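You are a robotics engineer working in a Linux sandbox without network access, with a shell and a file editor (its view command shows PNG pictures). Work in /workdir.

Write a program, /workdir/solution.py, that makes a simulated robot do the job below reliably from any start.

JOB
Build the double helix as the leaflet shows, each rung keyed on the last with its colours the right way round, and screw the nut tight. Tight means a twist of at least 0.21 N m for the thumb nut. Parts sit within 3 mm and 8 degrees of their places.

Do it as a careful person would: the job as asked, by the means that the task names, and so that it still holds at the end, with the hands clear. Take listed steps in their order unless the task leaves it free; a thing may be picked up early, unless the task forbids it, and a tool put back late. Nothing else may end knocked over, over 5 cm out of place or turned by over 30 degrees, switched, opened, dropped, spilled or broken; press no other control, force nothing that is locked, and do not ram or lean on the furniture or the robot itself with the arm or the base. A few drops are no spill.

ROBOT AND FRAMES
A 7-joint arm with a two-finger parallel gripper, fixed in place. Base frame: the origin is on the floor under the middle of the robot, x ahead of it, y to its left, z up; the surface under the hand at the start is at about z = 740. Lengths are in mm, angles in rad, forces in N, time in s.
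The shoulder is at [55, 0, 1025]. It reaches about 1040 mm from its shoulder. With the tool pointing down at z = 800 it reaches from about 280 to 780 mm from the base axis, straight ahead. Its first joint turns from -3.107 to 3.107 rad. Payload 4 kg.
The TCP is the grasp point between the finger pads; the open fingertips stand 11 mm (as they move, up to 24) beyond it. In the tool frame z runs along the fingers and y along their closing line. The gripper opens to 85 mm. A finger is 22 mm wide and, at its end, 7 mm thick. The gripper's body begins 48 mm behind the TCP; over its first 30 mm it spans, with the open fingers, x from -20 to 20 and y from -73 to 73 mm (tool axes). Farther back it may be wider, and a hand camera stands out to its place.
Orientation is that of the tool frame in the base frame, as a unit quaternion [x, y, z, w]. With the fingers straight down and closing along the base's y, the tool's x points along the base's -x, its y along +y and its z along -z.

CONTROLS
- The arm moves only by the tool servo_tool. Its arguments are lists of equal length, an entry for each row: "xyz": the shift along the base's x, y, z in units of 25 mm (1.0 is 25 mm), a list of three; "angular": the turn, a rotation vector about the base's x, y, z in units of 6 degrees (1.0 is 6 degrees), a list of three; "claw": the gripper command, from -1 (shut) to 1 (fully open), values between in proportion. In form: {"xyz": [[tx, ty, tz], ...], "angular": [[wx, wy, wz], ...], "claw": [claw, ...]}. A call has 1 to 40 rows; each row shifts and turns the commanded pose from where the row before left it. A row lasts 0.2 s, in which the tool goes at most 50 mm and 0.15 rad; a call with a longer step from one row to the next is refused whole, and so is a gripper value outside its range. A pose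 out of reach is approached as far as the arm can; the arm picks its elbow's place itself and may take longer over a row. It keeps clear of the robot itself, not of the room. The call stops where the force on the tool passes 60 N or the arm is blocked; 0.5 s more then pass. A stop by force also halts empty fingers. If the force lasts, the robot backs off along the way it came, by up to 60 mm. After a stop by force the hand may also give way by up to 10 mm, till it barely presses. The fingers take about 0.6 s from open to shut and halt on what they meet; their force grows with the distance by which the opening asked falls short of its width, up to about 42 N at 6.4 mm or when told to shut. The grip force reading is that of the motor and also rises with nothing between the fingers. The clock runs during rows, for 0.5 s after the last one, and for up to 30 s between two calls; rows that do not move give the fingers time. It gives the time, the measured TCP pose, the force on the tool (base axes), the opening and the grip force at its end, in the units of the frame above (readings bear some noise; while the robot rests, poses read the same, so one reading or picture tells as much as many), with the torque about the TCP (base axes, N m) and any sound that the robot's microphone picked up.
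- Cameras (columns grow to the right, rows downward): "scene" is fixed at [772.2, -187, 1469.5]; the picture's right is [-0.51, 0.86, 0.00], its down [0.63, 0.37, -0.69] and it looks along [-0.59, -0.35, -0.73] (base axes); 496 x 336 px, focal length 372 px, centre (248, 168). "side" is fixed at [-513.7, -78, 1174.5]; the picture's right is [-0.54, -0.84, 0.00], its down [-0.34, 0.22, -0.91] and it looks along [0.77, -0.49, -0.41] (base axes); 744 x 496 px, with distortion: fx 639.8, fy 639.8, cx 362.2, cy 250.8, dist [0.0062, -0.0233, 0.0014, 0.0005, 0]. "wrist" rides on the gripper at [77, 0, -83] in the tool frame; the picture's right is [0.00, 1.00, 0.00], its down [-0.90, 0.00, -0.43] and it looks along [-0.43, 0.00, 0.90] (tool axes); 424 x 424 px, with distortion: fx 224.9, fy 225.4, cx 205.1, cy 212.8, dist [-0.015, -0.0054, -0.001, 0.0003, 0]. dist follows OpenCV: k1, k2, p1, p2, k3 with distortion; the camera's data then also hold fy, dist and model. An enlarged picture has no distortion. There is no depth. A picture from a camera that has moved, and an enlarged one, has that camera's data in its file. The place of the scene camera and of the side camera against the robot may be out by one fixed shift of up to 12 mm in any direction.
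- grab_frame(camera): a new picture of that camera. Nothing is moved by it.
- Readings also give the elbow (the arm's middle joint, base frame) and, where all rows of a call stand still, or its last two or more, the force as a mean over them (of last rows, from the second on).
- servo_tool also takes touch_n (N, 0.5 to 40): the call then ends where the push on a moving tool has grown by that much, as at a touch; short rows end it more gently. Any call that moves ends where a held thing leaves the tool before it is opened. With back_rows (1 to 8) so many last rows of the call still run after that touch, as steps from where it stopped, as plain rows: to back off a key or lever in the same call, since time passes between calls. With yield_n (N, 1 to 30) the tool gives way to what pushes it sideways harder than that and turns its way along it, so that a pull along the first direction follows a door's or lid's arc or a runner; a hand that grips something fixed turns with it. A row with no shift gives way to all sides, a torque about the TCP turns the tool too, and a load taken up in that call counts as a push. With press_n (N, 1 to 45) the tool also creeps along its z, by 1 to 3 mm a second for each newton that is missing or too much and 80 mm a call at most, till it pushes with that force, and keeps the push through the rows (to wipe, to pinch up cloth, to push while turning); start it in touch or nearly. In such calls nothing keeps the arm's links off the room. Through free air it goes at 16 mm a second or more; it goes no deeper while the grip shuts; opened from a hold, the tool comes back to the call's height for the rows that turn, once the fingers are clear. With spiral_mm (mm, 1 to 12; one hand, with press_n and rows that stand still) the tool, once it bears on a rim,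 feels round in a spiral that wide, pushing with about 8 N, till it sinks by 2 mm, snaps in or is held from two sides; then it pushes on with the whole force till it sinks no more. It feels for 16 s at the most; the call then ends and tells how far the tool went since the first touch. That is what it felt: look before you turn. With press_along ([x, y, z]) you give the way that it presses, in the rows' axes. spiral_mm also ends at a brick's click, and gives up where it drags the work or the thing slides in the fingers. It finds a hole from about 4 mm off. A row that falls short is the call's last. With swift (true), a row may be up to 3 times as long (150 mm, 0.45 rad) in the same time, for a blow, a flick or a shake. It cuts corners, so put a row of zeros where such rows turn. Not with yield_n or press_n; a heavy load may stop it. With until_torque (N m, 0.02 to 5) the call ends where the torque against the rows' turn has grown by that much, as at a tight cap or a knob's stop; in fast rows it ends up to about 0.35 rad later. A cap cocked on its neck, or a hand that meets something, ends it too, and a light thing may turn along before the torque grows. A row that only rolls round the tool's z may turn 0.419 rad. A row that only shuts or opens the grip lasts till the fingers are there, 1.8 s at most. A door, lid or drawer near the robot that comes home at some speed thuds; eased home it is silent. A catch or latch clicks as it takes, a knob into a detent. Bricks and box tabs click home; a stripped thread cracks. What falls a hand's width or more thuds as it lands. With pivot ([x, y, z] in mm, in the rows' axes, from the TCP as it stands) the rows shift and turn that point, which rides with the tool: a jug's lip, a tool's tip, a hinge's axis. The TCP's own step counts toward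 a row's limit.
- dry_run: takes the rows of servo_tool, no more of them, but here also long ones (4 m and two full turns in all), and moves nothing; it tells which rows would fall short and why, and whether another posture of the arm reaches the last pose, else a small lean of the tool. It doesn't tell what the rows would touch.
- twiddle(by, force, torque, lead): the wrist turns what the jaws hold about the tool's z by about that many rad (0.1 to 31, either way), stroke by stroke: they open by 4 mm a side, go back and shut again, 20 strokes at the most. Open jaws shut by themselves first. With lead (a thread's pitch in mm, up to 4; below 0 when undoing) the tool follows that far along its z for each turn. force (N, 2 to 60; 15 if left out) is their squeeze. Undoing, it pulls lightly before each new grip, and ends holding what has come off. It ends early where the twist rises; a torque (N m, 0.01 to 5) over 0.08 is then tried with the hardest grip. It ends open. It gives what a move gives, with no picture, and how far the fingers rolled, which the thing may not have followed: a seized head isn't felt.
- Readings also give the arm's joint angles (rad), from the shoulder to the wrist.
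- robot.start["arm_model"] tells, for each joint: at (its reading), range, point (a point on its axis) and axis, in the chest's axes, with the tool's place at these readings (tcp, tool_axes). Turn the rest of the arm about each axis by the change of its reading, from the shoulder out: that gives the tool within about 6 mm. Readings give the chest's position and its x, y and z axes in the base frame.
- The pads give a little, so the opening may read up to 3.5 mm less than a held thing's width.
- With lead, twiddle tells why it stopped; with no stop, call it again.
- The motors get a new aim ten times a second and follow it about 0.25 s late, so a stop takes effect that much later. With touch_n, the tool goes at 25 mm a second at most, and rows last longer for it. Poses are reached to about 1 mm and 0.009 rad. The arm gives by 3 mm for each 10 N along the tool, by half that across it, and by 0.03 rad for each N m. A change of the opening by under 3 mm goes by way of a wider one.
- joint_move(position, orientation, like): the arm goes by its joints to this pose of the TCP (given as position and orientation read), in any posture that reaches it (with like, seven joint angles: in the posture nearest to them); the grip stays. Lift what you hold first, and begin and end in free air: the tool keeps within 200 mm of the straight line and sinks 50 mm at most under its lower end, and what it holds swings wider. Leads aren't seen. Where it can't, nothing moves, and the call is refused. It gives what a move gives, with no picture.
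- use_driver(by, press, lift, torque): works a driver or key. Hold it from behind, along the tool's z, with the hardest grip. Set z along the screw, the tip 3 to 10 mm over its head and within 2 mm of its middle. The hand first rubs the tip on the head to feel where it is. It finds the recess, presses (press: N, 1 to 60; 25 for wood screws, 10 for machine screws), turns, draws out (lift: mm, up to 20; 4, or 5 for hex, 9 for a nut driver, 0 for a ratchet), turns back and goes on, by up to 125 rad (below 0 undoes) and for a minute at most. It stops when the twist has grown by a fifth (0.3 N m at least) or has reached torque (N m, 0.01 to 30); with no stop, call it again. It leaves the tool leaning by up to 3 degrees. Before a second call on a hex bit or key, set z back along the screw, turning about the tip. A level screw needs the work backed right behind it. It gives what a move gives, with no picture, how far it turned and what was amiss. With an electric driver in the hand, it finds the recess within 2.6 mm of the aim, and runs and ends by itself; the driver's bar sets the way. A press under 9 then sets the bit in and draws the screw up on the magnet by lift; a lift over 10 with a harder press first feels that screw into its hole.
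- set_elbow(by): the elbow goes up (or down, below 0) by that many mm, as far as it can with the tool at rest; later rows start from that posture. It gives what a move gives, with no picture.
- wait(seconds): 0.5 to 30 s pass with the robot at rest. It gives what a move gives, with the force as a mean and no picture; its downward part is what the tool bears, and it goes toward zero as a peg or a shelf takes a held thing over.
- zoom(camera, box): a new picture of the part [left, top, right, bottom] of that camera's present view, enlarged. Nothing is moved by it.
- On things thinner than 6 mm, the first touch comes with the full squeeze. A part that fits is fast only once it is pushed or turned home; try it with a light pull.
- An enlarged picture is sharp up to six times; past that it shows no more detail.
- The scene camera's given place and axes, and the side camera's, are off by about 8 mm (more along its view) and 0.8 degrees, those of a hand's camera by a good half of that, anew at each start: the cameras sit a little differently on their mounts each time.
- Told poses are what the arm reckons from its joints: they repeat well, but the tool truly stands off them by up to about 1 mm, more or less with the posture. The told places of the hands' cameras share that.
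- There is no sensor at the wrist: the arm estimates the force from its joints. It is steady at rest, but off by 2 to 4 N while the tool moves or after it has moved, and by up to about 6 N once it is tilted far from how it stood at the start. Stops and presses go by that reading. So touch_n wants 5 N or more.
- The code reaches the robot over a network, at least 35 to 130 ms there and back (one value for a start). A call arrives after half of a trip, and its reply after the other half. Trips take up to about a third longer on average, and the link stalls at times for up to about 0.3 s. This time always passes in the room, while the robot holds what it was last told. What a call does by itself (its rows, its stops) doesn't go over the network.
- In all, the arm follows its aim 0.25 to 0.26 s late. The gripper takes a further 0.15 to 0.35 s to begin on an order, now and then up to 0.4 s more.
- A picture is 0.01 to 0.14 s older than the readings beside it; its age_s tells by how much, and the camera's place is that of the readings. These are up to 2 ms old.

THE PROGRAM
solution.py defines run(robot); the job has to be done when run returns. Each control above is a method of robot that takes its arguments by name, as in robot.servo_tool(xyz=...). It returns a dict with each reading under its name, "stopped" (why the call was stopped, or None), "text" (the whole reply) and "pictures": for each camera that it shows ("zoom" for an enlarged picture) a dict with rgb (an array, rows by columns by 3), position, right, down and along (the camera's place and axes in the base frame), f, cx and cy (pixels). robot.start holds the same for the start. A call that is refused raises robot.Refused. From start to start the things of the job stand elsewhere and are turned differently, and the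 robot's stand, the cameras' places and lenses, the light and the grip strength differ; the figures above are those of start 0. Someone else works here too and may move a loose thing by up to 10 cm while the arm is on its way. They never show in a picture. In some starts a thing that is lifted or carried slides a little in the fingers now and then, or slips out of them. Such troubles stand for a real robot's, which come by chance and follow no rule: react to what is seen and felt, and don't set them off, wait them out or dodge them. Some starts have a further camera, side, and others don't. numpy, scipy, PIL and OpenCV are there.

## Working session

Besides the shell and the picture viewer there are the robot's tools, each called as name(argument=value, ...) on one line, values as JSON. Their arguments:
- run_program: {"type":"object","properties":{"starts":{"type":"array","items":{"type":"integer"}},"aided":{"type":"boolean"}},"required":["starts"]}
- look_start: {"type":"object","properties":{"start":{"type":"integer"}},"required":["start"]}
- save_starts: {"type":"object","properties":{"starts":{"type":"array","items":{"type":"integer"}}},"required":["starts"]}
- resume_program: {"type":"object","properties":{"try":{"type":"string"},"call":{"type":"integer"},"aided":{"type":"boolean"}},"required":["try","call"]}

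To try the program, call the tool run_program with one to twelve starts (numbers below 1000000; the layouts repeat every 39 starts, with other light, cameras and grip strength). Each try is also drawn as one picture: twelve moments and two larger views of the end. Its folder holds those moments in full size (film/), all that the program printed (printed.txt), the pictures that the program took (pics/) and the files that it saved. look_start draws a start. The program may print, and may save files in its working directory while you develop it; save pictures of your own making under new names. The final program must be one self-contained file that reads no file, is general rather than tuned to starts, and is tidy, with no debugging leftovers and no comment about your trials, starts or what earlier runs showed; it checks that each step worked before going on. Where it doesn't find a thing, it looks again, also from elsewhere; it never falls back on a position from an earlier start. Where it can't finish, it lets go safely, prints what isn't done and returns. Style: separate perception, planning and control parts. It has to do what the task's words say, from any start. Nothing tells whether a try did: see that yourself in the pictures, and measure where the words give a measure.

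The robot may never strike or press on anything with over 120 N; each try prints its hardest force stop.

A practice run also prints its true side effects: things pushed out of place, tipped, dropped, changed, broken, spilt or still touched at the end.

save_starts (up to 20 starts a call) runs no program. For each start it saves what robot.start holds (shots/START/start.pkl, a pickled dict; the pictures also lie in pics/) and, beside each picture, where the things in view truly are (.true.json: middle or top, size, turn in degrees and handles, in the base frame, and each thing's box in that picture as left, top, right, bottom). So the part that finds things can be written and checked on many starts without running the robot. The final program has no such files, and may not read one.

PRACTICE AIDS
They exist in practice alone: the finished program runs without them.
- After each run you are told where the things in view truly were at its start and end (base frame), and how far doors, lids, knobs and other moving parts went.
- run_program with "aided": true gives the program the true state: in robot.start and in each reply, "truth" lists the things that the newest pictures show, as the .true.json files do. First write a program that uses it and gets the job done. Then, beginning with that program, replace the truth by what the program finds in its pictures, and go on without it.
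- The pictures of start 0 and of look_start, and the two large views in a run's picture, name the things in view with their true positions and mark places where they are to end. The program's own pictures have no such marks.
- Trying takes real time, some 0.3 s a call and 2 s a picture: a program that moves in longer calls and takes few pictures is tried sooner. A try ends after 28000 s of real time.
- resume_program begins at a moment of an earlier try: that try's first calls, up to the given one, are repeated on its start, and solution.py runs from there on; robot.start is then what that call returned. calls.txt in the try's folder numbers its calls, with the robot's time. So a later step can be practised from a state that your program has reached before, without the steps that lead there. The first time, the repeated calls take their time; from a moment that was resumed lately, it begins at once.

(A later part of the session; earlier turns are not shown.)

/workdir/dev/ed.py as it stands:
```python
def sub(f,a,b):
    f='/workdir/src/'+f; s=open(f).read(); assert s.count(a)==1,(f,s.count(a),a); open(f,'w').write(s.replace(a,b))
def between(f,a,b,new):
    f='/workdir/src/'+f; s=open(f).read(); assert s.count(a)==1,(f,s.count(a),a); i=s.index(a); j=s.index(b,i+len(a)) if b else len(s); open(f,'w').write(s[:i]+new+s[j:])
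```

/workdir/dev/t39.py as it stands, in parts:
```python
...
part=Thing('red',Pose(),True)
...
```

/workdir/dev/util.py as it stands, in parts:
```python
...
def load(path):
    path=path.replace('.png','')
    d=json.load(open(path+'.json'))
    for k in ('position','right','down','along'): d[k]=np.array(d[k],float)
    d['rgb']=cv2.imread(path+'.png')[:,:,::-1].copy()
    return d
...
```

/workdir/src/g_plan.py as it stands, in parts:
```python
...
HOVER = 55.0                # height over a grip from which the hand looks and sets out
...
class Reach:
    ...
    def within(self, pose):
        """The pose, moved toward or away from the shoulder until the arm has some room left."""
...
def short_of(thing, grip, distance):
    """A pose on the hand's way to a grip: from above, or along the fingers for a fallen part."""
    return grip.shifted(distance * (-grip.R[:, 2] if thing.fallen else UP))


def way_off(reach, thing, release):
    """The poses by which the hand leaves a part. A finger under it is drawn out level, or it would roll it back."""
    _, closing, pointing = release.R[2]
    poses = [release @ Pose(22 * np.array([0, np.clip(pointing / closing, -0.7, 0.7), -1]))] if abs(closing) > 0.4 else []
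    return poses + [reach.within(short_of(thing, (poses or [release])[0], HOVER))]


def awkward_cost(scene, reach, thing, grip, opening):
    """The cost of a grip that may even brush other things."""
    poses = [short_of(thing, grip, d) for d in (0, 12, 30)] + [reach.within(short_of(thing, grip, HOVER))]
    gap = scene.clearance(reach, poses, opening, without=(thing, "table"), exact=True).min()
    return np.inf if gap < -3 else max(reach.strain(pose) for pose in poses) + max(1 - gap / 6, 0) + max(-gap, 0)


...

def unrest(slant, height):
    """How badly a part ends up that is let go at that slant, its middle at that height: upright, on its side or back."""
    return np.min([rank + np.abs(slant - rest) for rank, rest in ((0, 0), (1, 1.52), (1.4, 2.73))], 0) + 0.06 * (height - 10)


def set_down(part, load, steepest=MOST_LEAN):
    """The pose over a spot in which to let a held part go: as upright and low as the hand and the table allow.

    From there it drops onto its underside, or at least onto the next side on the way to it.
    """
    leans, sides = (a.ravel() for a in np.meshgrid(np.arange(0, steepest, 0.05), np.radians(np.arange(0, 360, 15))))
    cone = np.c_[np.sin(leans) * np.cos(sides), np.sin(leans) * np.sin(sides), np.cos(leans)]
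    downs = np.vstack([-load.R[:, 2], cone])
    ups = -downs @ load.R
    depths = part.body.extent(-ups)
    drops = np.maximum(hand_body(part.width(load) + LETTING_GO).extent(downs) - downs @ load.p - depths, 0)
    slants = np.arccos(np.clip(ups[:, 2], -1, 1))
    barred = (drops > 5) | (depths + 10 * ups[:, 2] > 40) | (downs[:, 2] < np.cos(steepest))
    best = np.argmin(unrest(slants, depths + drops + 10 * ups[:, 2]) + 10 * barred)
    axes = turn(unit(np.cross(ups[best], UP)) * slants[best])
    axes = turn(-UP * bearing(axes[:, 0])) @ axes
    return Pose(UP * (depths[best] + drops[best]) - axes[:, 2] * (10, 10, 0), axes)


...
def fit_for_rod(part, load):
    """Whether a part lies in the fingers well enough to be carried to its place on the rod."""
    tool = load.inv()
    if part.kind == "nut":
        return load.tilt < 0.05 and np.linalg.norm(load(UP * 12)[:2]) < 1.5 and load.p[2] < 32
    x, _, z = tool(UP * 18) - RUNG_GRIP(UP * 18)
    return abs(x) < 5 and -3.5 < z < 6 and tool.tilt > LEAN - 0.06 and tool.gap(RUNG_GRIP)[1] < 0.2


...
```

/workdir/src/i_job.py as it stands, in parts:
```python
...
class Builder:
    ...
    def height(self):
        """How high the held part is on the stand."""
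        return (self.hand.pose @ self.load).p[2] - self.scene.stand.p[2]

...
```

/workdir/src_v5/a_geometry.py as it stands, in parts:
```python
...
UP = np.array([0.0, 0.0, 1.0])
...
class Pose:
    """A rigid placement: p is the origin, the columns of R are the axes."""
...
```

```bash
cd /workdir && sed -n 290,330p src/g_plan.py; cat dev/x11.py; cat dev/dbg.py; cat dev/build.sh dev/final.sh dev/sum.sh
```

```text
    poses = [pose for leg in legs for pose in leg + leg[-1:]]
    runs, body = [(False, [])], hand_body(opening, load)
    for pose in poses:
        watch, run = runs[-1]
        exposed = scene.stand is not None and (
            Drum(115, 0, ROD_TOP - 10).distance((scene.stand.inv() @ pose)(body.centres)) < body.radii).any()
        if exposed and (not watch or np.linalg.norm(pose.p - run[0].p) > 100):
            runs.append((True, []))
        runs[-1][1].append(pose)
    return [(watch, run) for watch, run in runs if run]


# --------------------------------------------------------------------------
# Planning: which part next, and by which end
# --------------------------------------------------------------------------

RUNG_GRIP = rung_grip()
LOOK = 45.0                 # height of a held part over the rod's tip when the stand is measured
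DETOUR = 6.0                # the cost of putting a part down and taking it anew

Way = collections.namedtuple("Way", "cost kind grip opening")   # kind: the end that is held; grip: the tool's pose


def pick_cost(scene, reach, thing, grip, opening=None):
    return pose_cost(scene, reach, [grip, reach.within(grip.raised(HOVER))], opening or thing.opening, (thing,))


def ways_to_take(reach, thing, colour):
    """Ways to take a part that lies upright; one that does not suit the rod costs a detour."""
    if thing.kind == "nut":
        grips = [(lean, thing.pose @ nut_grip(flat, lean))
                 for flat in np.radians(np.arange(15, 360, 30)) for lean in (0, -0.2, -0.4, -0.55)]
        return [Way(0.1 * abs(reach.posture(grip)[3]) + (DETOUR - lean) * (lean < 0), "nut", grip, NUT_OPENING)
                for lean, grip in grips]
    return [Way(0, colour, thing.by_arm(colour) @ RUNG_GRIP, RUNG_OPENING)] + [
        Way(DETOUR + abs(lean - LEAN) + 0.5 * k, kind, thing.by_arm(kind) @ rung_grip(lean) @ roll, RUNG_OPENING)
        for kind in thing.ends for lean in (LEAN, 0, -LEAN) for k, roll in enumerate((Pose(), HALF_TURN))]


def short_of(thing, grip, distance):
    """A pose on the hand's way to a grip: from above, or along the fingers for a fallen part."""
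RULES={'low':lambda s,h:s+0.06*(h-10),'high':lambda s,h:s+0.0*(h-10),'mid':lambda s,h:s+0.025*(h-10)}
def drill(b,cycles,nut=False):
    global unrest
    scene=b.scene
    rng=np.random.default_rng(int(abs(scene.stand.p[0])*100))
    want='back'; fails=0
    for cycle in range(cycles):
        try:
            unrest=RULES['low']
            if b.held is not None or b.hand.claw==-1:
                b.free_hand(); b.stale=True
            if b.stale: b.survey()
            thing=next((t for t in scene.things if t.fallen and t.pose.slant>0.5 and best_grip(scene,b.reach,t,t.kind).grip is not None),None); rule='low'
            if thing is None:
                want='back'; scene.tried=[]
                thing=min((t for t in scene.things if (t.kind=='nut')==nut),key=lambda t:best_grip(scene,b.reach,t,t.kind).cost+rng.random())
                rule='to side'; unrest=lambda s,h:abs(s-1.57)+0.03*(h-10)
            elif thing.pose.slant<2 and want=='back':
                rule='to back'; unrest=lambda s,h:abs(s-3.14)+0.03*(h-10)
            elif thing.pose.slant>2:
                want='up' if rng.random()<0.5 else 'back'; rule=rng.choice(['low','low','high','mid']); unrest=RULES[rule]
            before=thing.pose.slant
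            if rule.startswith('to'): scene.tried=[]
            b.take(thing,thing.kind); load=b.load
            b.put_down(); laid=scene.things[-1]
            b.travel(inspection_poses(scene,b.reach,laid.middle)[0]); b.hand.open_to(85)
            things=b.inspect(laid.middle); b.stale=scene.missing()
            near=min(things,key=lambda t:np.linalg.norm(t.middle-laid.middle),default=None)
            trace('CYCLE',thing.kind,rule,'from %.0f'%np.degrees(before),'let go %.0f com %.1f'%(np.degrees(laid.pose.slant),laid.middle[2]-scene.table),
                  'none' if near is None else 'to %.0f moved %.0f'%(np.degrees(near.pose.slant),np.linalg.norm((near.middle-laid.middle)[:2])),load,'missing' if b.stale else '')
        except b.mishaps as e:
            print('Setback',e); b.stale=True
    unrest=RULES['low']
def run(robot):
    b=Builder(robot); scene=b.scene
    b.survey(); b.calibrate()
    # room is made by putting the nearest rungs on
    for _ in range(30):
        if scene.levels>=3: break
        try: b.step()
        except b.mishaps as e:
            print('Setback',e); b.stale=True
    drill(b,10)
np.set_printoptions(suppress=True,precision=2,linewidth=200)
def fmt(x):
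    if isinstance(x,Pose):
        r=np.degrees(rotvec(turn(-UP*x.yaw)@x.R))
        if abs(r[0])>90: r=np.degrees(rotvec(turn(-UP*x.yaw)@x.R@DOWNWARD))
        return '<%.1f %.1f %.1f|%.1f %.1f %.1f>'%(*x.p,r[0],r[1],np.degrees(x.yaw))
    if isinstance(x,Hand):
        o=x.reply
        extra=[l for l in o['text'].split('\n') if l.split(':')[0] not in ('time','position','orientation','force','mean force','ft_torque','opening','gripper_force','joint angles','elbow','chest position','chest axes',"joints allow a turn about the tool's z of") and not l.startswith('stopped')]
        return 't%.0f %s e%s F%s o%.1f j%s %s %s'%(o['time'],fmt(x.pose),(x.pose.p-x.aim.p).round(1),o['force'],o['opening'],np.round(o['joint angles'],1),(o['stopped'] or '')[:120],extra or '')
    if isinstance(x,(float,np.floating)): return '%.2f'%x
    if isinstance(x,(list,tuple)): return '['+' '.join(fmt(y) for y in x)+']'
    return str(x)
import builtins
_LOG=open('trace.txt','a') if __name__=='<run_path>' else None
def _say(*a,**k): builtins.print(*a,**k,file=_LOG,flush=True)
def print(*a,**k):
    builtins.print(*a,**k)
    if _LOG: _say(*a,**k)
def trace(*a): _say(*[fmt(x) for x in a])
_take=Hand.take
def _take2(self,reply,anchor=False):
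    _take(self,reply,anchor)
    t=reply.get('text','')
    if 'heard' in t or (reply.get('stopped') and "row's line" not in reply['stopped']): trace('!!',self)
Hand.take=_take2
_follow=Hand.follow
def _follow2(self,poses,step=40.0,**o):
    ok=_follow(self,poses,step,**o)
    if not ok and not o: trace('?? short',self,poses[-1],self.reply['stopped'])
    return ok
Hand.follow=_follow2
import pickle
SNAPS=[]; NPIC=[0]
def enc(x):
    if isinstance(x,Pose): return ('P',x.p,x.R)
    if isinstance(x,Thing): return ('T',x.kind,enc(x.pose),x.fallen)
    for n in ('RUNG','NUT','STAND'):
        if x is globals()[n]: return ('S',n)
    if isinstance(x,View): return ('V',x.index,enc(x.mount),enc(x.screens[0][1]) if x.screens else None,x.opening)
    if isinstance(x,(list,tuple)): return ('L',[enc(y) for y in x])
    return ('X',x)
def snap_scene(scene,eyes):
    h=eyes.hand
    return dict(table=scene.table,stand=enc(scene.stand),levels=scene.levels,leaflet=enc(scene.leaflet),things=enc(scene.things),
      spread=None if scene.spread is None else scene.spread.points,ground=None if scene.ground is None else scene.ground.points,
      mount=enc(eyes.mount),cal=eyes.calibrated,pose=enc(h.pose),aim=enc(h.aim),roll=h.roll,opening=h.opening,pic=NPIC[0])
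def _wrap(name):
    f=getattr(Lookout,name)
    def g(self,*a):
        if RECORD:
            SNAPS.append(dict(name=name,args=enc(a),**snap_scene(self.scene,self.eyes)))
            _say('#%d %s'%(len(SNAPS)-1,name),end=' ')
            pickle.dump(SNAPS,open('snaps.pkl','wb'))
        return f(self,*a)
    setattr(Lookout,name,g)
RECORD=__name__=='<run_path>'
for _n in [n for n in vars(Lookout) if not n.startswith('_') and n not in ('screens','rungs','take_stock','stands','follow_top_rung','leaflet')]: _wrap(_n)
def _count(name):
    f=getattr(Eyes,name)
    def g(self,*a,**k):
        v=f(self,*a,**k); v.index=NPIC[0]; v.opening=self.hand.opening; NPIC[0]+=1
        return v
    setattr(Eyes,name,g)
_count('frame'); _count('close_up')
#!/bin/bash
# usage: build.sh [extra files]
cd /workdir; python3 - "$@" <<'PY'
import glob,sys
open('solution.py','w').write('\n\n'.join(open(f).read() for f in sorted(glob.glob('src/*.py'))+sys.argv[1:]))
PY
python3 -m py_compile solution.py
#!/bin/bash
# the clean build: src without its trace lines
cd /workdir; python3 - <<'PY'
import glob,re
text='\n\n'.join(open(f).read() for f in sorted(glob.glob('src/*.py')))
text=''.join(l for l in text.splitlines(True) if not re.match(r'\s*trace\(',l))
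assert 'trace' not in text
open('solution.py','w').write(text)
PY
python3 -m py_compile solution.py
#!/bin/bash
# usage: sum.sh run-prefix : the notable lines of each try
for f in /workdir/runs/$1*/trace.txt; do echo "== $f"; grep -n "Setback\|!!\|??\|^put\|^mount\|Done\|Not done\|Error\|shift stand" $f | grep -v "torque asked for" | cut -c1-${2:-200}; done
```

```bash
cd /workdir && cat src/f_look.py src/e_fallen.py src/e_held.py; cat dev/t39.py
```

```text
# --------------------------------------------------------------------------
# Perception: keeping track of the parts
# --------------------------------------------------------------------------

FREE = (10, 10, 10, 0.05, 0.05, 0.05)
UPRIGHT = (10, 10, 2, 0.003, 0.003, 0.1)
RUNG_SPAN = np.array([(-50, 0, 10), (50, 0, 10)], float)


def overlap(a, b):
    """Whether two sightings claim the same piece of table."""
    spots = [t.pose(np.multiply(t.spine, 0.7)) for t in (a, b)]
    return np.linalg.norm(spots[0][:, None] - spots[1], axis=2).min() < 19


def distinct(sightings, least=SURE):
    """The things among (thing, confidence) pairs, the surer one winning where two overlap."""
    things = []
    for thing, q in sorted(sightings, key=lambda s: -s[1]):
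        if q > least and not any(overlap(thing, other) for other in things):
            things.append(thing)
    return things


class Lookout:
    """Measures parts in pictures taken from where the hand is, and notes them in the scene."""

    def __init__(self, eyes, scene):
        self.eyes, self.scene = eyes, scene
        self.bias = None            # how far from its true place the fixed camera shows the stand

    def screens(self):
        scene, screens = self.scene, []
        if scene.stand is not None:
            screens += [(STAND, scene.stand)] + helix_screens(scene.stand, scene.levels)
        if scene.leaflet is not None:
            screens.append(([LEAFLET_BODY], scene.leaflet))
        return screens

    def rungs(self, view, centre, radius):
        """(rung, confidence) of the pairs of arms in a view, taken as rungs that lie upright."""
        found = find_rungs(view.behind(self.screens()), self.scene.table, centre, radius)
        return [(Thing(kind, Pose.flat(pose.p, pose.yaw)), q) for kind, pose, q in found]

    def stands(self, view, centre, radius):
        return find_stand(view, self.scene.table, centre, radius, self.scene.levels)

    def stand_from_afar(self):
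        """The stand's pose as the fixed camera shows it, or None if the arm hides it."""
        scene, view = self.scene, self.eyes.frame("scene")
        pose, q = max(self.stands(view, scene.stand.p, 220), key=lambda f: f[1], default=(None, 0))
        trace("afar", q, pose and (view.on_plane(view.project(pose(UP * 12)), scene.table + 12) - scene.stand.p - (0 if self.bias is None else self.bias))[:2])
        if q < 0.6:
            return None
        return Pose.flat(view.on_plane(view.project(pose(UP * 12)), scene.table + 12) - UP * 12, pose.yaw)

    def begin_watch(self):
        """Relate the fixed camera to the wrist camera, which has just found the stand."""
        seen = self.stand_from_afar()
        if seen is not None:
            self.bias = seen.p - self.scene.stand.p

    def stand_has_moved(self):
        """Whether the fixed camera shows the stand away from its place; if so, the new place is noted."""
        seen = None if self.bias is None else self.stand_from_afar()
        moved = seen is not None and np.linalg.norm(seen.p - self.bias - self.scene.stand.p) > 18
        if moved:
            self.scene.stand = seen.shifted(-self.bias)
        return moved

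    def leaflet(self, views):
        """Note where the leaflet stands, from the first view that shows it well."""
        scene = self.scene
        searches = [(scene.stand.p, 450)] if scene.leaflet is None else [(scene.leaflet.p, 32), (scene.stand.p, 450)]
        for (centre, radius), view in itertools.product(searches, views):
            pose, q = find_leaflet(view, scene.table, centre, radius)
            trace("leaflet", q, pose)
            if q > 0.75:
                scene.leaflet = Pose.flat((*pose.p[:2], scene.table), pose.yaw)
                return True
        return False

    def take_stock(self, views):
        """Note all rungs that the views show. Returns the places at which a fallen part may lie."""
        scene = self.scene
        seen = [sighting for view in views for sighting in self.rungs(view, view.pose.p, 400)]
        sure = distinct(seen)
        scene.things = sure + [t for t in scene.things if t.kind == "nut"]
        trace("stock", len(views), scene.stand, [(t.kind, t.pose) for t in scene.things])
        places = [thing.middle for thing in distinct(seen, 0) if thing not in sure]
        if len(scene.things) == len(sure):
            for view in views:
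                places += dark_spots(TableMap(view.behind(self.screens()), scene.table + 12, view.pose.p, 400))[:3]
        return places

    def from_all_round(self, views, place):
        """The parts around a place, however they lie, from close-ups taken from different sides."""
        table, things = self.scene.table, []
        found = find_fallen_rungs(views, table, place, 130)
        if not any(t.kind == "nut" and np.linalg.norm(t.middle - place) > 60 for t in self.scene.things):
            found += find_fallen_nut(views, table, place, 130)
        for kind, pose, _ in found:
            trace("all round", kind, _, pose, np.degrees(pose.slant))
            flat = pose.slant < 0.045 and abs(pose.p[2] - table) < 3
            things.append(Thing(kind, Pose.flat(pose.p, pose.yaw) if flat else pose, fallen=not flat))
        return things

    def nut(self, view, centre, radius):
        """The nut, if a close-up bears out one of the dark spots in the view."""
        spots = find_nuts(view.behind(self.screens()), self.scene.table, centre, radius)
        for pose, q in sorted(spots, key=lambda f: -f[1])[:2]:
            thing = Thing("nut", pose)
            if q > SURE and self.measure(thing):
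                return thing
        return None

    def neighbours(self, centre):
        """Bring the rungs around a place up to date."""
        view = self.eyes.frame()
        fallen = [t for t in self.scene.things if t.fallen]
        seen = [t for t in distinct(self.rungs(view, centre, 230)) if not any(overlap(t, other) for other in fallen)]
        for old in list(self.scene.things):
            new = next((t for t in seen if overlap(t, old)), None)
            if new is not None and new.kind in old.ends:
                old.pose = new.by_arm(old.kind)
                seen.remove(new)
            elif new is not None:
                self.scene.things.remove(old)
        self.scene.things += seen

    def measure(self, thing):
        """Measure a thing on the table in a close-up. Tells whether it is there and lies as it was thought to."""
        nut = thing.kind == "nut"
        view = self.eyes.close_up(thing.pose(UP * 10 if nut else RUNG_SPAN), 30 if nut else 22, self.screens())
        if thing.fallen:
            thing.pose, q = fit([view], thing.model, thing.pose, (3,) + FINE, (2, 2, 2, 0.03, 0.03, 0.03))
            trace("measure fallen", thing.kind, q, thing.pose)
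            return q > SURE - 0.05
        guesses = [thing.pose @ Pose.flat(r * heading(a), 0.17 * nut * k)
                   for k, (r, a) in enumerate([(0, 0)] + [(r, a * np.pi / 3) for r in (5, 10) for a in range(6)])]
        pose, q = best_fit([view], thing.model, guesses, (4, 3) + FINE, UPRIGHT[:5] + (0.3,), 0.8)
        trace("measure", thing.kind, q, thing.pose.inv() @ pose, Palette(view).purple_share(pose))
        if q < (0.68 if nut else 0.6) or abs(pose.p[2] - self.scene.table) > (3 if self.eyes.calibrated else 9):
            return False
        thing.pose, palette = Pose.flat(pose.p, pose.yaw), Palette(view)
        return nut or (palette.arm_colour(pose) == thing.kind and palette.purple_share(pose) > 0.3)

    def held(self, part, load):
        """The pose of the held part in the tool frame, or None if it is not in the fingers."""
        tool, nut = self.eyes.hand.pose, part.kind == "nut"
        start, rod = tool @ load, [(STAND, self.scene.stand)]
        if nut:
            view = self.eyes.close_up(start(UP * 10), 26)
        else:
            view = self.eyes.close_up(start([(0, 0, 17), WHITE_BALL, PURPLE_BALL]), 12, rod)
        best = best_supported(view, part.model, [start], FINE)
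        if best.share < 0.78:
            view = self.eyes.close_up(tool(UP * 20), 65, () if nut else rod)
            best = max(best, find_slid(view, part.model, tool, start, nut), key=lambda found: found.support)
        trace("held", best.share, best.support, tool.inv() @ best.pose)
        return tool.inv() @ best.pose if best.share > 0.62 and best.support > 10 else None

    def stand(self, screens=()):
        """Measure the stand from its base and its tip. Returns the views and the pose, or None."""
        scene, eyes = self.scene, self.eyes
        pose = scene.stand
        loose = (10, 10, 10, 0.01, 0.01, 0.1)
        for again in (False, True):
            if again or not eyes.calibrated:
                found = self.stands(eyes.frame(screens=screens), scene.stand.p, 220)
                pose = max(found, key=lambda f: f[1], default=(pose,))[0]
            hidden = [*screens, *helix_screens(pose, scene.levels)]
            base = eyes.close_up(pose(UP * 10), 82, hidden)
            pose, q = fit([base], STAND_BASE, pose, (4, 3, 2, 1), UPRIGHT if eyes.calibrated else loose)
            if q > SURE - 0.2:
                views = [base, eyes.close_up(pose(UP * (ROD_TOP - 14)), 22, hidden)]
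                pose, q = fit(views, STAND, pose, (4, 3) + FINE, UPRIGHT if eyes.calibrated else FREE)
                tip = fit(views[1:], STAND, pose, FINE[-1:], np.full(6, 1e-3))[1]
                trace("stand", q, tip, pose)
                if min(q, tip) > SURE - 0.1:
                    scene.stand = Pose.flat(pose(UP * ROD_TOP) - UP * ROD_TOP, pose.yaw)
                    self.follow_top_rung(screens)
                    return views, pose
        return None

    def follow_top_rung(self, screens):
        """The rungs hide the label, so the topmost one has to tell if the stand has been turned."""
        scene = self.scene
        if scene.levels:
            top = scene.stand @ seat(scene.levels - 1)
            view = self.eyes.close_up(top(RUNG_SPAN), 20, [*screens, (STAND, scene.stand)])
            pose, q = fit([view], RUNG, top, (4, 3) + FINE, (1, 1, 1, 0.01, 0.01, 0.2))
            trace("top rung", q, top.inv() @ pose)
            if q > SURE and abs(wrap(pose.yaw - top.yaw)) > 0.04:
                scene.stand = Pose.flat(scene.stand.p, scene.stand.yaw + pose.yaw - top.yaw)

    def on_rod(self, place):
        """The rung at or just over a place on the stand, or None."""
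        view = self.eyes.close_up(place(RUNG_SPAN), 24, [(STAND, self.scene.stand)])
        turns = sorted(np.radians(np.arange(-84, 91, 6)), key=abs)
        guesses = [place @ Pose.flat((0, 0, 0), 0.7 * yaw) for yaw in turns[:7]]
        guesses += [place @ Pose.flat(UP * KEY_HEIGHT, yaw) for yaw in turns]
        pose, q = best_fit([view], RUNG, guesses, (3,) + FINE, (3, 3, 5, 0.05, 0.05, 0.1), 0.6)
        trace("on rod", q, place.inv() @ pose)
        colour = Palette(view).arm_colour(pose)
        return Thing(colour, pose) if q > SURE - 0.05 and colour else None

    def nut_on_rod(self):
        """The pose of the nut on the thread, or None."""
        stand = self.scene.stand
        view = self.eyes.close_up(stand(UP * (NUT_SEAT + 14)), 32)
        guesses = [Pose.flat(stand(UP * (NUT_SEAT + z)), yaw) for z in (3, 0, 7) for yaw in (0, 0.17, -0.17)]
        pose, q = best_fit([view], NUT, guesses, (3,) + FINE, (1, 1, 10, 0.03, 0.03, 0.3), 0.9)
        trace("nut on rod", q, stand.inv() @ pose)
        return pose if q > 0.68 else None
# --------------------------------------------------------------------------
# Perception: parts that have fallen and lie any way up
# --------------------------------------------------------------------------

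ANYHOW = (8, 8, 8, 0.4, 0.15, 0.15)             # slack of a part that may lie at any slant


def crossings(views, spots, table):
    """The points in space at which spots seen in two views, each given by a point on its line of sight, agree."""
    points = []
    for (first, these), (second, those) in itertools.combinations(zip(views, spots), 2):
        a, b = first.pose.p, second.pose.p
        for u, v in itertools.product(unit(np.reshape(these, (-1, 3)) - a), unit(np.reshape(those, (-1, 3)) - b)):
            s, t = np.linalg.lstsq(np.stack([u, -v], 1), b - a, rcond=None)[0]
            point, miss = (a + s * u + b + t * v) / 2, np.linalg.norm(a + s * u - b - t * v)
            if miss < 7 and 0 < point[2] - table < 130 and all(np.linalg.norm(point - p) > 5 for p in points):
                points.append(point)
    return points


def confidence(views, shapes, pose, joint_share):
    """How well a fit is borne out. Views from afar may disagree a little, so two that each show it well will do."""
    shares = sorted(fit([view], shapes, pose, (2, 1.2, 0.8), (2, 2, 2, 0.01, 0.01, 0.01))[1] for view in views)
    return max(joint_share, shares[-2] - 0.18)


def find_fallen_rungs(views, table, centre, radius):
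    """(colour, pose, confidence) of the rungs around a place. The arms give the line, the purple balls the roll."""
    charts, palettes = [TableMap(view, table + 16, centre, radius) for view in views], list(map(Palette, views))
    arms = {name: crossings(views, [chart.arms(name) for chart in charts], table) for name in PARTNER}

    def purple(pose):
        return np.mean([palette.purple_share(pose) for palette in palettes])

    def is_new(middle):
        return all(np.linalg.norm(pose(UP * 10) - middle) > 8 for _, pose, _ in found)

    found = []
    for colour in ("red", "green"):
        for a, b in itertools.product(arms[colour], arms[PARTNER[colour]]):
            middle, x = (a + b) / 2 - UP * 4, unit(a - b)
            if 46 < np.linalg.norm(a - b) < 74 and is_new(middle):
                y = unit(np.cross(UP, x))
                level = Pose(middle, np.stack([x, y, np.cross(x, y)], 1)) @ Pose(-UP * WHITE_BALL[2])
                guesses = sorted((level @ rolled(roll) for roll in np.arange(0, 2 * np.pi, 0.3)), key=purple)[:-5:-1]
                pose, q = best_fit(views, FALLEN_RUNG, guesses, (5, 4, 3, 2, 1.2, 0.8), ANYHOW)
                q = confidence(views, FALLEN_RUNG, pose, q)
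                if q > SURE and purple(pose) > 0.2 and is_new(pose(UP * 10)):
                    found.append((colour, pose, q))
    return found


def dark_spots(chart):
    """Places that may be the nut, however it lies: a small thing, dark in part, on bare table."""
    dark = (chart.value < 0.62) & (chart.saturation < 0.4)
    bare = (chart.value > 0.66) & (chart.value < 1.3) & (chart.saturation < 0.2)
    (knob, seen), (around, seen_around) = chart.ring_mean(dark, 0, 17), chart.ring_mean(bare, 28, 38)
    return chart.peaks(knob * around * (around > 0.6) * (seen > 0.9) * (seen_around > 0.6), 0.2, 30)


def bores(chart):
    """Places that may be the nut's bore: a black hole in something dark."""
    (hole, seen), rim, knob = (chart.ring_mean(chart.value, *ring) for ring in ((0, 3), (6, 11), (12, 15)))
    return chart.peaks((1 - hole / (rim[0] + 0.01)) * (seen > 0.9) * (knob[0] < 0.75), 0.35, 12)


def find_fallen_nut(views, table, centre, radius):
    """(kind, pose, confidence) of the nut if it lies around a place: upright, upside down or on its side."""
    charts, best = [TableMap(view, table + 16, centre, radius) for view in views], (None, 0.0)
    flat = [Pose.flat((0, 0, 0), yaw) @ Pose(R=axes) for axes in (np.eye(3), DOWNWARD) for yaw in (0, 0.17, 0.35)]
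    on_side = [Pose.flat((0, 0, 0), yaw) @ Pose.step((0, 0, 0, 0, np.pi / 2, 0)) @ Pose.flat((0, 0, 0), np.pi / 12)
               for yaw in np.radians(np.arange(0, 360, 24))]
    for finder, depth, lies in ((bores, 9.5, flat), (dark_spots, 3, flat + on_side)):
        for p in crossings(views, [finder(chart)[:4] for chart in charts], table):
            guesses = [lie.shifted(p - UP * depth) @ Pose(-UP * 10) for lie in lies]
            pose, q = best_fit(views, FALLEN_NUT, guesses, (5, 4, 3, 2, 1.2, 0.8), (8, 8, 8, 0.15, 0.15, 0.15), 0.9)
            if q > best[1] and np.linalg.norm(pose(UP * 10) - p) < 16 and pose(UP * 10)[2] > table + 6:
                best = (pose, q)
    q = 0.0 if best[0] is None else confidence(views, FALLEN_NUT, *best)
    return [("nut", best[0], q)] if q > 0.6 else []
# --------------------------------------------------------------------------
# Perception: a part in the fingers, where it may have slid
# --------------------------------------------------------------------------

FINE = (2, 1, 0.6, 0.4)
IN_FINGERS = (10, 3, 10, 0.05, 0.2, 0.05)
SLIDES = sorted(itertools.product(np.arange(-6, 7) * 0.12, np.arange(-4, 5) * 4, np.arange(-3, 4) * 4),
                key=lambda slide: np.linalg.norm(np.multiply(slide, (12, 1, 1))))
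SWINGS = sorted(np.arange(-25, 26) * 0.03, key=abs)

Found = collections.namedtuple("Found", "pose share support")


def best_supported(view, shapes, guesses, reaches):
    """The fit that the most edges bear out, so that a pose gains nothing from being hidden behind the fingers."""
    best = None
    for guess in guesses:
        pose, share = fit([view], shapes, guess, reaches, IN_FINGERS)
        support = Match(view, shapes, pose, reaches[-1]).expected * (share - SURE)
        if best is None or support > best.support:
            best = Found(pose, share, support)
        if support > 45:
            break
    return best


def find_slid(view, shapes, tool, start, nut):
    """Search the plane between the pads. A rung's near balls are found first, and then its pitch about them."""

    def swung(pose, pivot, pitch):
        return Pose(pivot, turn(pitch * tool.R[:, 1])) @ pose.shifted(-pivot)

    guesses = [swung(start, tool(UP * 18), pitch).shifted(tool.R @ (x, 0, z)) for pitch, x, z in SLIDES]
    if not nut:
        guesses.sort(key=Palette(view).purple_share, reverse=True)
    rough = best_supported(view, shapes, guesses[:40], (4, 3) + FINE).pose
    pivot = rough(UP * 10 if nut else WHITE_BALL)
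    return best_supported(view, shapes, [swung(rough, pivot, pitch) for pitch in SWINGS], FINE)
exec(open('/workdir/dev/boot.py').read())
def lying(kind,roll,pitch,z):
    return Thing(kind,Pose((0,0,z),turn((0,np.radians(pitch),0))@turn((np.radians(roll),0,0))),True)
# poses as measured: <.. 763.8|22.8 -7.1 yaw> printed with the flip
for name,text in (('back',(23.7,22.8,-7.1)),('back2',(23.7,-22.8,7.1))):
    R=turn(np.radians((text[1],text[2],0)))@DOWNWARD.T
    th=Thing('red',Pose((0,0,text[0]),R),True)
    print(name,'lowest',th.pose.p[2]-th.body.extent(-R[2]),'middle',th.middle)
    t=time.time(); ws=sorted(awkward_ways(th,0),key=lambda w:w.cost); print(len(ws),time.time()-t)
    for w in ws[:14]:
        ld=w.grip.inv()@th.by_arm(w.kind); r=set_down(th,ld)
        print('  %.2f %s tilt %.0f open %.0f h %.1f load %s rest %.0f com %.1f'%(w.cost,w.kind,np.degrees(w.grip.tilt),w.opening,w.grip.p[2]-hand_body(w.opening).extent(-w.grip.R[2]),fmt(ld),np.degrees(r.slant),r(UP*10)[2]))
part=Thing('red',Pose(),True)
for lean in (0,LEAN):
  for st in (1,0.7,0.4):
    ld=(rolled(np.pi)@rung_grip(lean)).inv(); r=set_down(part,ld,st*MOST_LEAN); g=next_grip(part,r,'red')
    print(lean,st,fmt(r),np.degrees(r.slant),r(UP*10)[2],'again',fmt(g),np.degrees(g.tilt))
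for st in (1,0.7,0.4):
    ld=(rolled(np.pi/2)@rung_grip(LEAN).shifted((2,0,3))).inv(); r=set_down(part,ld,st*MOST_LEAN); print('side',st,fmt(r),np.degrees(r.slant),r(UP*10)[2])
for name,th in (('nut back',Thing('nut',Pose((0,0,19),DOWNWARD),True)),('nut side',Thing('nut',Pose((0,0,15.5),turn((0,np.pi/2,0))@turn((0,0,np.pi/12))),True))):
    t=time.time(); ws=sorted(awkward_ways(th,0),key=lambda w:w.cost); print(name,len(ws),time.time()-t)
    for w in ws[:40:5]:
        ld=w.grip.inv()@th.pose; r=set_down(th,ld)
        print('  %.2f %s tilt %.0f open %.0f h %.1f load %s rest %.0f com %.1f'%(w.cost,w.kind,np.degrees(w.grip.tilt),w.opening,w.grip.p[2]-hand_body(w.opening).extent(-w.grip.R[2]),fmt(ld),np.degrees(r.slant),r(UP*10)[2]))
```

```bash
cd /workdir && cat > dev/e19.py <<'EOF'
from ed import *
sub('g_plan.py','''        return load.tilt < 0.05 and np.linalg.norm(load(UP * 12)[:2]) < 1.5 and load.p[2] < 32''',
'''        return load.slant > np.pi - 0.05 and np.linalg.norm(load(UP * 12)[:2]) < 1.5 and load.p[2] < 32''')
between('g_plan.py','def way_off(','def awkward_cost(','''def way_off(reach, thing, release):
    """The poses by which the hand leaves a part. A finger under it is drawn out level, or it would roll it back."""
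    _, closing, pointing = release.R[2]
    if abs(closing) < 0.4:
        return [reach.within(short_of(thing, release, HOVER))]
    clear = release @ Pose(22 * np.array([0, np.clip(pointing / closing, -0.7, 0.7), -1]))
    return [clear, reach.within(short_of(thing, clear, HOVER))]


''')
between('g_plan.py','def unrest(','def set_down(','''def unrest(slant, height):
    """How badly a part ends up that is let go at that slant, with its middle at that height."""
    return np.min([rank + np.abs(slant - rest) for rank, rest in RESTS], 0) + 0.06 * (height - 10)


''')
sub('g_plan.py','''DETOUR = 6.0                # the cost of putting a part down and taking it anew
''','''DETOUR = 6.0                # the cost of putting a part down and taking it anew
RESTS = ((0, 0), (1, 1.52), (1.4, 2.73))    # (rank, slant) of a part that lies upright, on its side, on its back
''')
EOF
cat dev/ed.py; cp -r src src_v6; PYTHONPATH=dev python dev/e19.py; sed -n 325,345p src/g_plan.py; dev/build.sh dev/dbg.py; python dev/t39.py
```

```text
def sub(f,a,b):
    f='/workdir/src/'+f; s=open(f).read(); assert s.count(a)==1,(f,s.count(a),a); open(f,'w').write(s.replace(a,b))
def between(f,a,b,new):
    f='/workdir/src/'+f; s=open(f).read(); assert s.count(a)==1,(f,s.count(a),a); i=s.index(a); j=s.index(b,i+len(a)) if b else len(s); open(f,'w').write(s[:i]+new+s[j:])
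    return [Way(0, colour, thing.by_arm(colour) @ RUNG_GRIP, RUNG_OPENING)] + [
        Way(DETOUR + abs(lean - LEAN) + 0.5 * k, kind, thing.by_arm(kind) @ rung_grip(lean) @ roll, RUNG_OPENING)
        for kind in thing.ends for lean in (LEAN, 0, -LEAN) for k, roll in enumerate((Pose(), HALF_TURN))]


def short_of(thing, grip, distance):
    """A pose on the hand's way to a grip: from above, or along the fingers for a fallen part."""
    return grip.shifted(distance * (-grip.R[:, 2] if thing.fallen else UP))


def way_off(reach, thing, release):
    """The poses by which the hand leaves a part. A finger under it is drawn out level, or it would roll it back."""
    _, closing, pointing = release.R[2]
    if abs(closing) < 0.4:
        return [reach.within(short_of(thing, release, HOVER))]
    clear = release @ Pose(22 * np.array([0, np.clip(pointing / closing, -0.7, 0.7), -1]))
    return [clear, reach.within(short_of(thing, clear, HOVER))]


def awkward_cost(scene, reach, thing, grip, opening):
    """The cost of a grip that may even brush other things."""
back lowest -2.690118579682043 middle [ 1.2   3.87 14.56]
96 0.0633840560913086
  14.66 red tilt 55 open 23 h 0.3 load <26.4 -10.3 30.0|77.7 16.8 -180.0> rest 41 com 15.6
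  14.66 red tilt 55 open 23 h 0.3 load <-26.4 10.3 30.0|77.7 16.8 -0.0> rest 41 com 15.6
  14.68 red tilt 55 open 23 h 1.7 load <26.4 -10.3 32.5|77.7 16.8 -180.0> rest 41 com 15.6
  14.68 red tilt 55 open 23 h 1.7 load <-26.4 10.3 32.5|77.7 16.8 -0.0> rest 41 com 15.6
  14.69 red tilt 60 open 23 h 0.4 load <-18.1 10.3 39.2|75.1 33.5 -0.0> rest 44 com 15.5
  14.69 red tilt 60 open 23 h 0.4 load <18.1 -10.3 39.2|75.1 33.5 -180.0> rest 44 com 15.5
  14.73 red tilt 60 open 23 h 1.6 load <-18.1 10.3 41.7|75.1 33.5 -0.0> rest 44 com 15.5
  14.73 red tilt 60 open 23 h 1.6 load <18.1 -10.3 41.7|75.1 33.5 -180.0> rest 44 com 15.5
  14.79 red tilt 55 open 17 h 2.5 load <26.4 -10.3 30.0|77.7 16.8 -180.0> rest 41 com 15.6
  14.79 red tilt 55 open 17 h 2.5 load <-26.4 10.3 30.0|77.7 16.8 -0.0> rest 41 com 15.6
  14.80 red tilt 50 open 23 h 3.0 load <26.7 -10.0 31.5|72.0 17.2 -180.0> rest 46 com 15.7
  14.80 red tilt 50 open 23 h 3.0 load <-26.7 10.0 31.5|72.0 17.2 0.0> rest 46 com 15.7
  14.80 red tilt 55 open 17 h 3.9 load <26.4 -10.3 32.5|77.7 16.8 -180.0> rest 41 com 15.6
  14.80 red tilt 55 open 17 h 3.9 load <-26.4 10.3 32.5|77.7 16.8 -0.0> rest 41 com 15.6
back2 lowest -2.6901185796820393 middle [-1.2  -3.87 14.56]
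96 0.05236077308654785
  14.66 yellow tilt 55 open 23 h 0.3 load <26.4 -10.3 30.0|77.7 16.8 -180.0> rest 41 com 15.6
  14.66 yellow tilt 55 open 23 h 0.3 load <-26.4 10.3 30.0|77.7 16.8 -0.0> rest 41 com 15.6
  14.68 yellow tilt 55 open 23 h 1.7 load <26.4 -10.3 32.5|77.7 16.8 -180.0> rest 41 com 15.6
  14.68 yellow tilt 55 open 23 h 1.7 load <-26.4 10.3 32.5|77.7 16.8 -0.0> rest 41 com 15.6
  14.69 yellow tilt 60 open 23 h 0.4 load <-18.1 10.3 39.2|75.1 33.5 -0.0> rest 44 com 15.5
  14.69 yellow tilt 60 open 23 h 0.4 load <18.1 -10.3 39.2|75.1 33.5 -180.0> rest 44 com 15.5
  14.73 yellow tilt 60 open 23 h 1.6 load <-18.1 10.3 41.7|75.1 33.5 -0.0> rest 44 com 15.5
  14.73 yellow tilt 60 open 23 h 1.6 load <18.1 -10.3 41.7|75.1 33.5 -180.0> rest 44 com 15.5
  14.79 yellow tilt 55 open 17 h 2.5 load <26.4 -10.3 30.0|77.7 16.8 -180.0> rest 41 com 15.6
  14.79 yellow tilt 55 open 17 h 2.5 load <-26.4 10.3 30.0|77.7 16.8 -0.0> rest 41 com 15.6
  14.80 yellow tilt 50 open 23 h 3.0 load <26.7 -10.0 31.5|72.0 17.2 -180.0> rest 46 com 15.7
  14.80 yellow tilt 50 open 23 h 3.0 load <-26.7 10.0 31.5|72.0 17.2 -0.0> rest 46 com 15.7
  14.80 yellow tilt 55 open 17 h 3.9 load <26.4 -10.3 32.5|77.7 16.8 -180.0> rest 41 com 15.6
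  14.80 yellow tilt 55 open 17 h 3.9 load <-26.4 10.3 32.5|77.7 16.8 -0.0> rest 41 com 15.6
0 1 <-0.9 -3.8 27.2|22.2 -5.7 -0.0> 157.08168819476708 18.003651819386924 again <33.7 17.9 32.8|56.2 -5.0 163.4> 56.43780437203691
0 0.7 <-0.9 -3.8 27.2|22.2 -5.7 -0.0> 157.08168819476708 18.003651819386924 again <33.7 17.9 32.8|56.2 -5.0 163.4> 56.43780437203691
0 0.4 <-0.9 -3.8 27.2|22.2 -5.7 -0.0> 157.08168819476708 18.003651819386924 again <33.7 17.9 32.8|56.2 -5.0 163.4> 56.43780437203691
0.3490658503988659 1 <-1.2 -3.4 25.2|19.9 -7.5 -0.0> 158.7659419806751 15.861583419301397 again <33.3 18.3 31.0|57.9 -2.7 163.0> 58.01010850524742
0.3490658503988659 0.7 <-1.2 -3.4 25.2|19.9 -7.5 -0.0> 158.7659419806751 15.861583419301397 again <33.3 18.3 31.0|57.9 -2.7 163.0> 58.01010850524742
0.3490658503988659 0.4 <-1.2 -3.4 25.2|19.9 -7.5 -0.0> 158.7659419806751 15.861583419301397 again <33.3 18.3 31.0|57.9 -2.7 163.0> 58.01010850524742
side 1 <1.5 -4.7 6.9|-28.3 -9.6 0.0> 29.83943151126356 15.575254442934575
side 0.7 <0.6 -7.5 9.3|-48.6 -4.6 -0.0> 48.821088221549324 15.835811558805881
side 0.4 <0.2 -9.9 15.1|-84.0 -8.1 -0.0> 84.29914114881439 16.126626200586564
nut back 408 0.17580366134643555
  15.51 nut tilt 30 open 45 h 2.2 load <-6.0 -0.0 10.0|-8.3 28.8 -17.2> rest 87 com 15.6
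  15.51 nut tilt 30 open 45 h 2.2 load <-6.0 0.0 10.0|22.0 -20.4 130.9> rest 87 com 15.6
  15.51 nut tilt 30 open 45 h 2.2 load <-6.0 -0.0 10.0|22.0 20.4 49.1> rest 87 com 15.6
  15.62 nut tilt 30 open 45 h 0.0 load <-6.0 0.0 7.5|8.3 -28.8 162.8> rest 87 com 15.6
  15.62 nut tilt 30 open 45 h 0.0 load <-6.0 0.0 7.5|29.1 7.3 76.9> rest 87 com 15.6
  15.82 nut tilt 0 open 45 h 5.4 load <-0.0 -0.0 8.4|-0.0 0.0 -15.0> rest 157 com 13.4
  15.82 nut tilt 0 open 45 h 5.4 load <0.0 -0.0 8.4|-0.0 -0.0 45.0> rest 157 com 13.4
  15.82 nut tilt 0 open 45 h 5.4 load <-0.0 -0.0 8.4|-0.0 -0.0 -105.0> rest 157 com 13.4
nut side 132 0.12540888786315918
  9.26 nut tilt 30 open 45 h 8.5 load <-10.4 -0.0 23.9|22.1 -55.9 -28.2> rest 0 com 10.0
  9.64 nut tilt 45 open 45 h 8.8 load <8.5 0.0 28.8|13.8 -42.8 159.2> rest 0 com 10.0
  9.89 nut tilt 45 open 37 h 6.1 load <-8.5 -0.0 26.3|13.8 -42.8 -20.8> rest 0 com 10.0
  10.26 nut tilt 30 open 45 h 12.8 load <-10.4 -0.0 28.9|22.1 -55.9 -28.2> rest 0 com 10.0
  10.40 nut tilt 30 open 45 h 8.5 load <10.4 0.0 23.9|22.1 -55.9 151.8> rest 11 com 11.5
  10.84 nut tilt 15 open 37 h 8.7 load <-11.6 -0.0 21.0|38.5 -65.3 -46.0> rest 12 com 11.6
  11.09 nut tilt 15 open 37 h 11.2 load <-11.6 -0.0 23.5|38.5 -65.3 -46.0> rest 12 com 11.6
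  11.67 nut tilt 15 open 45 h 10.0 load <11.6 -0.0 21.0|38.5 -65.3 134.0> rest 26 com 12.9
```

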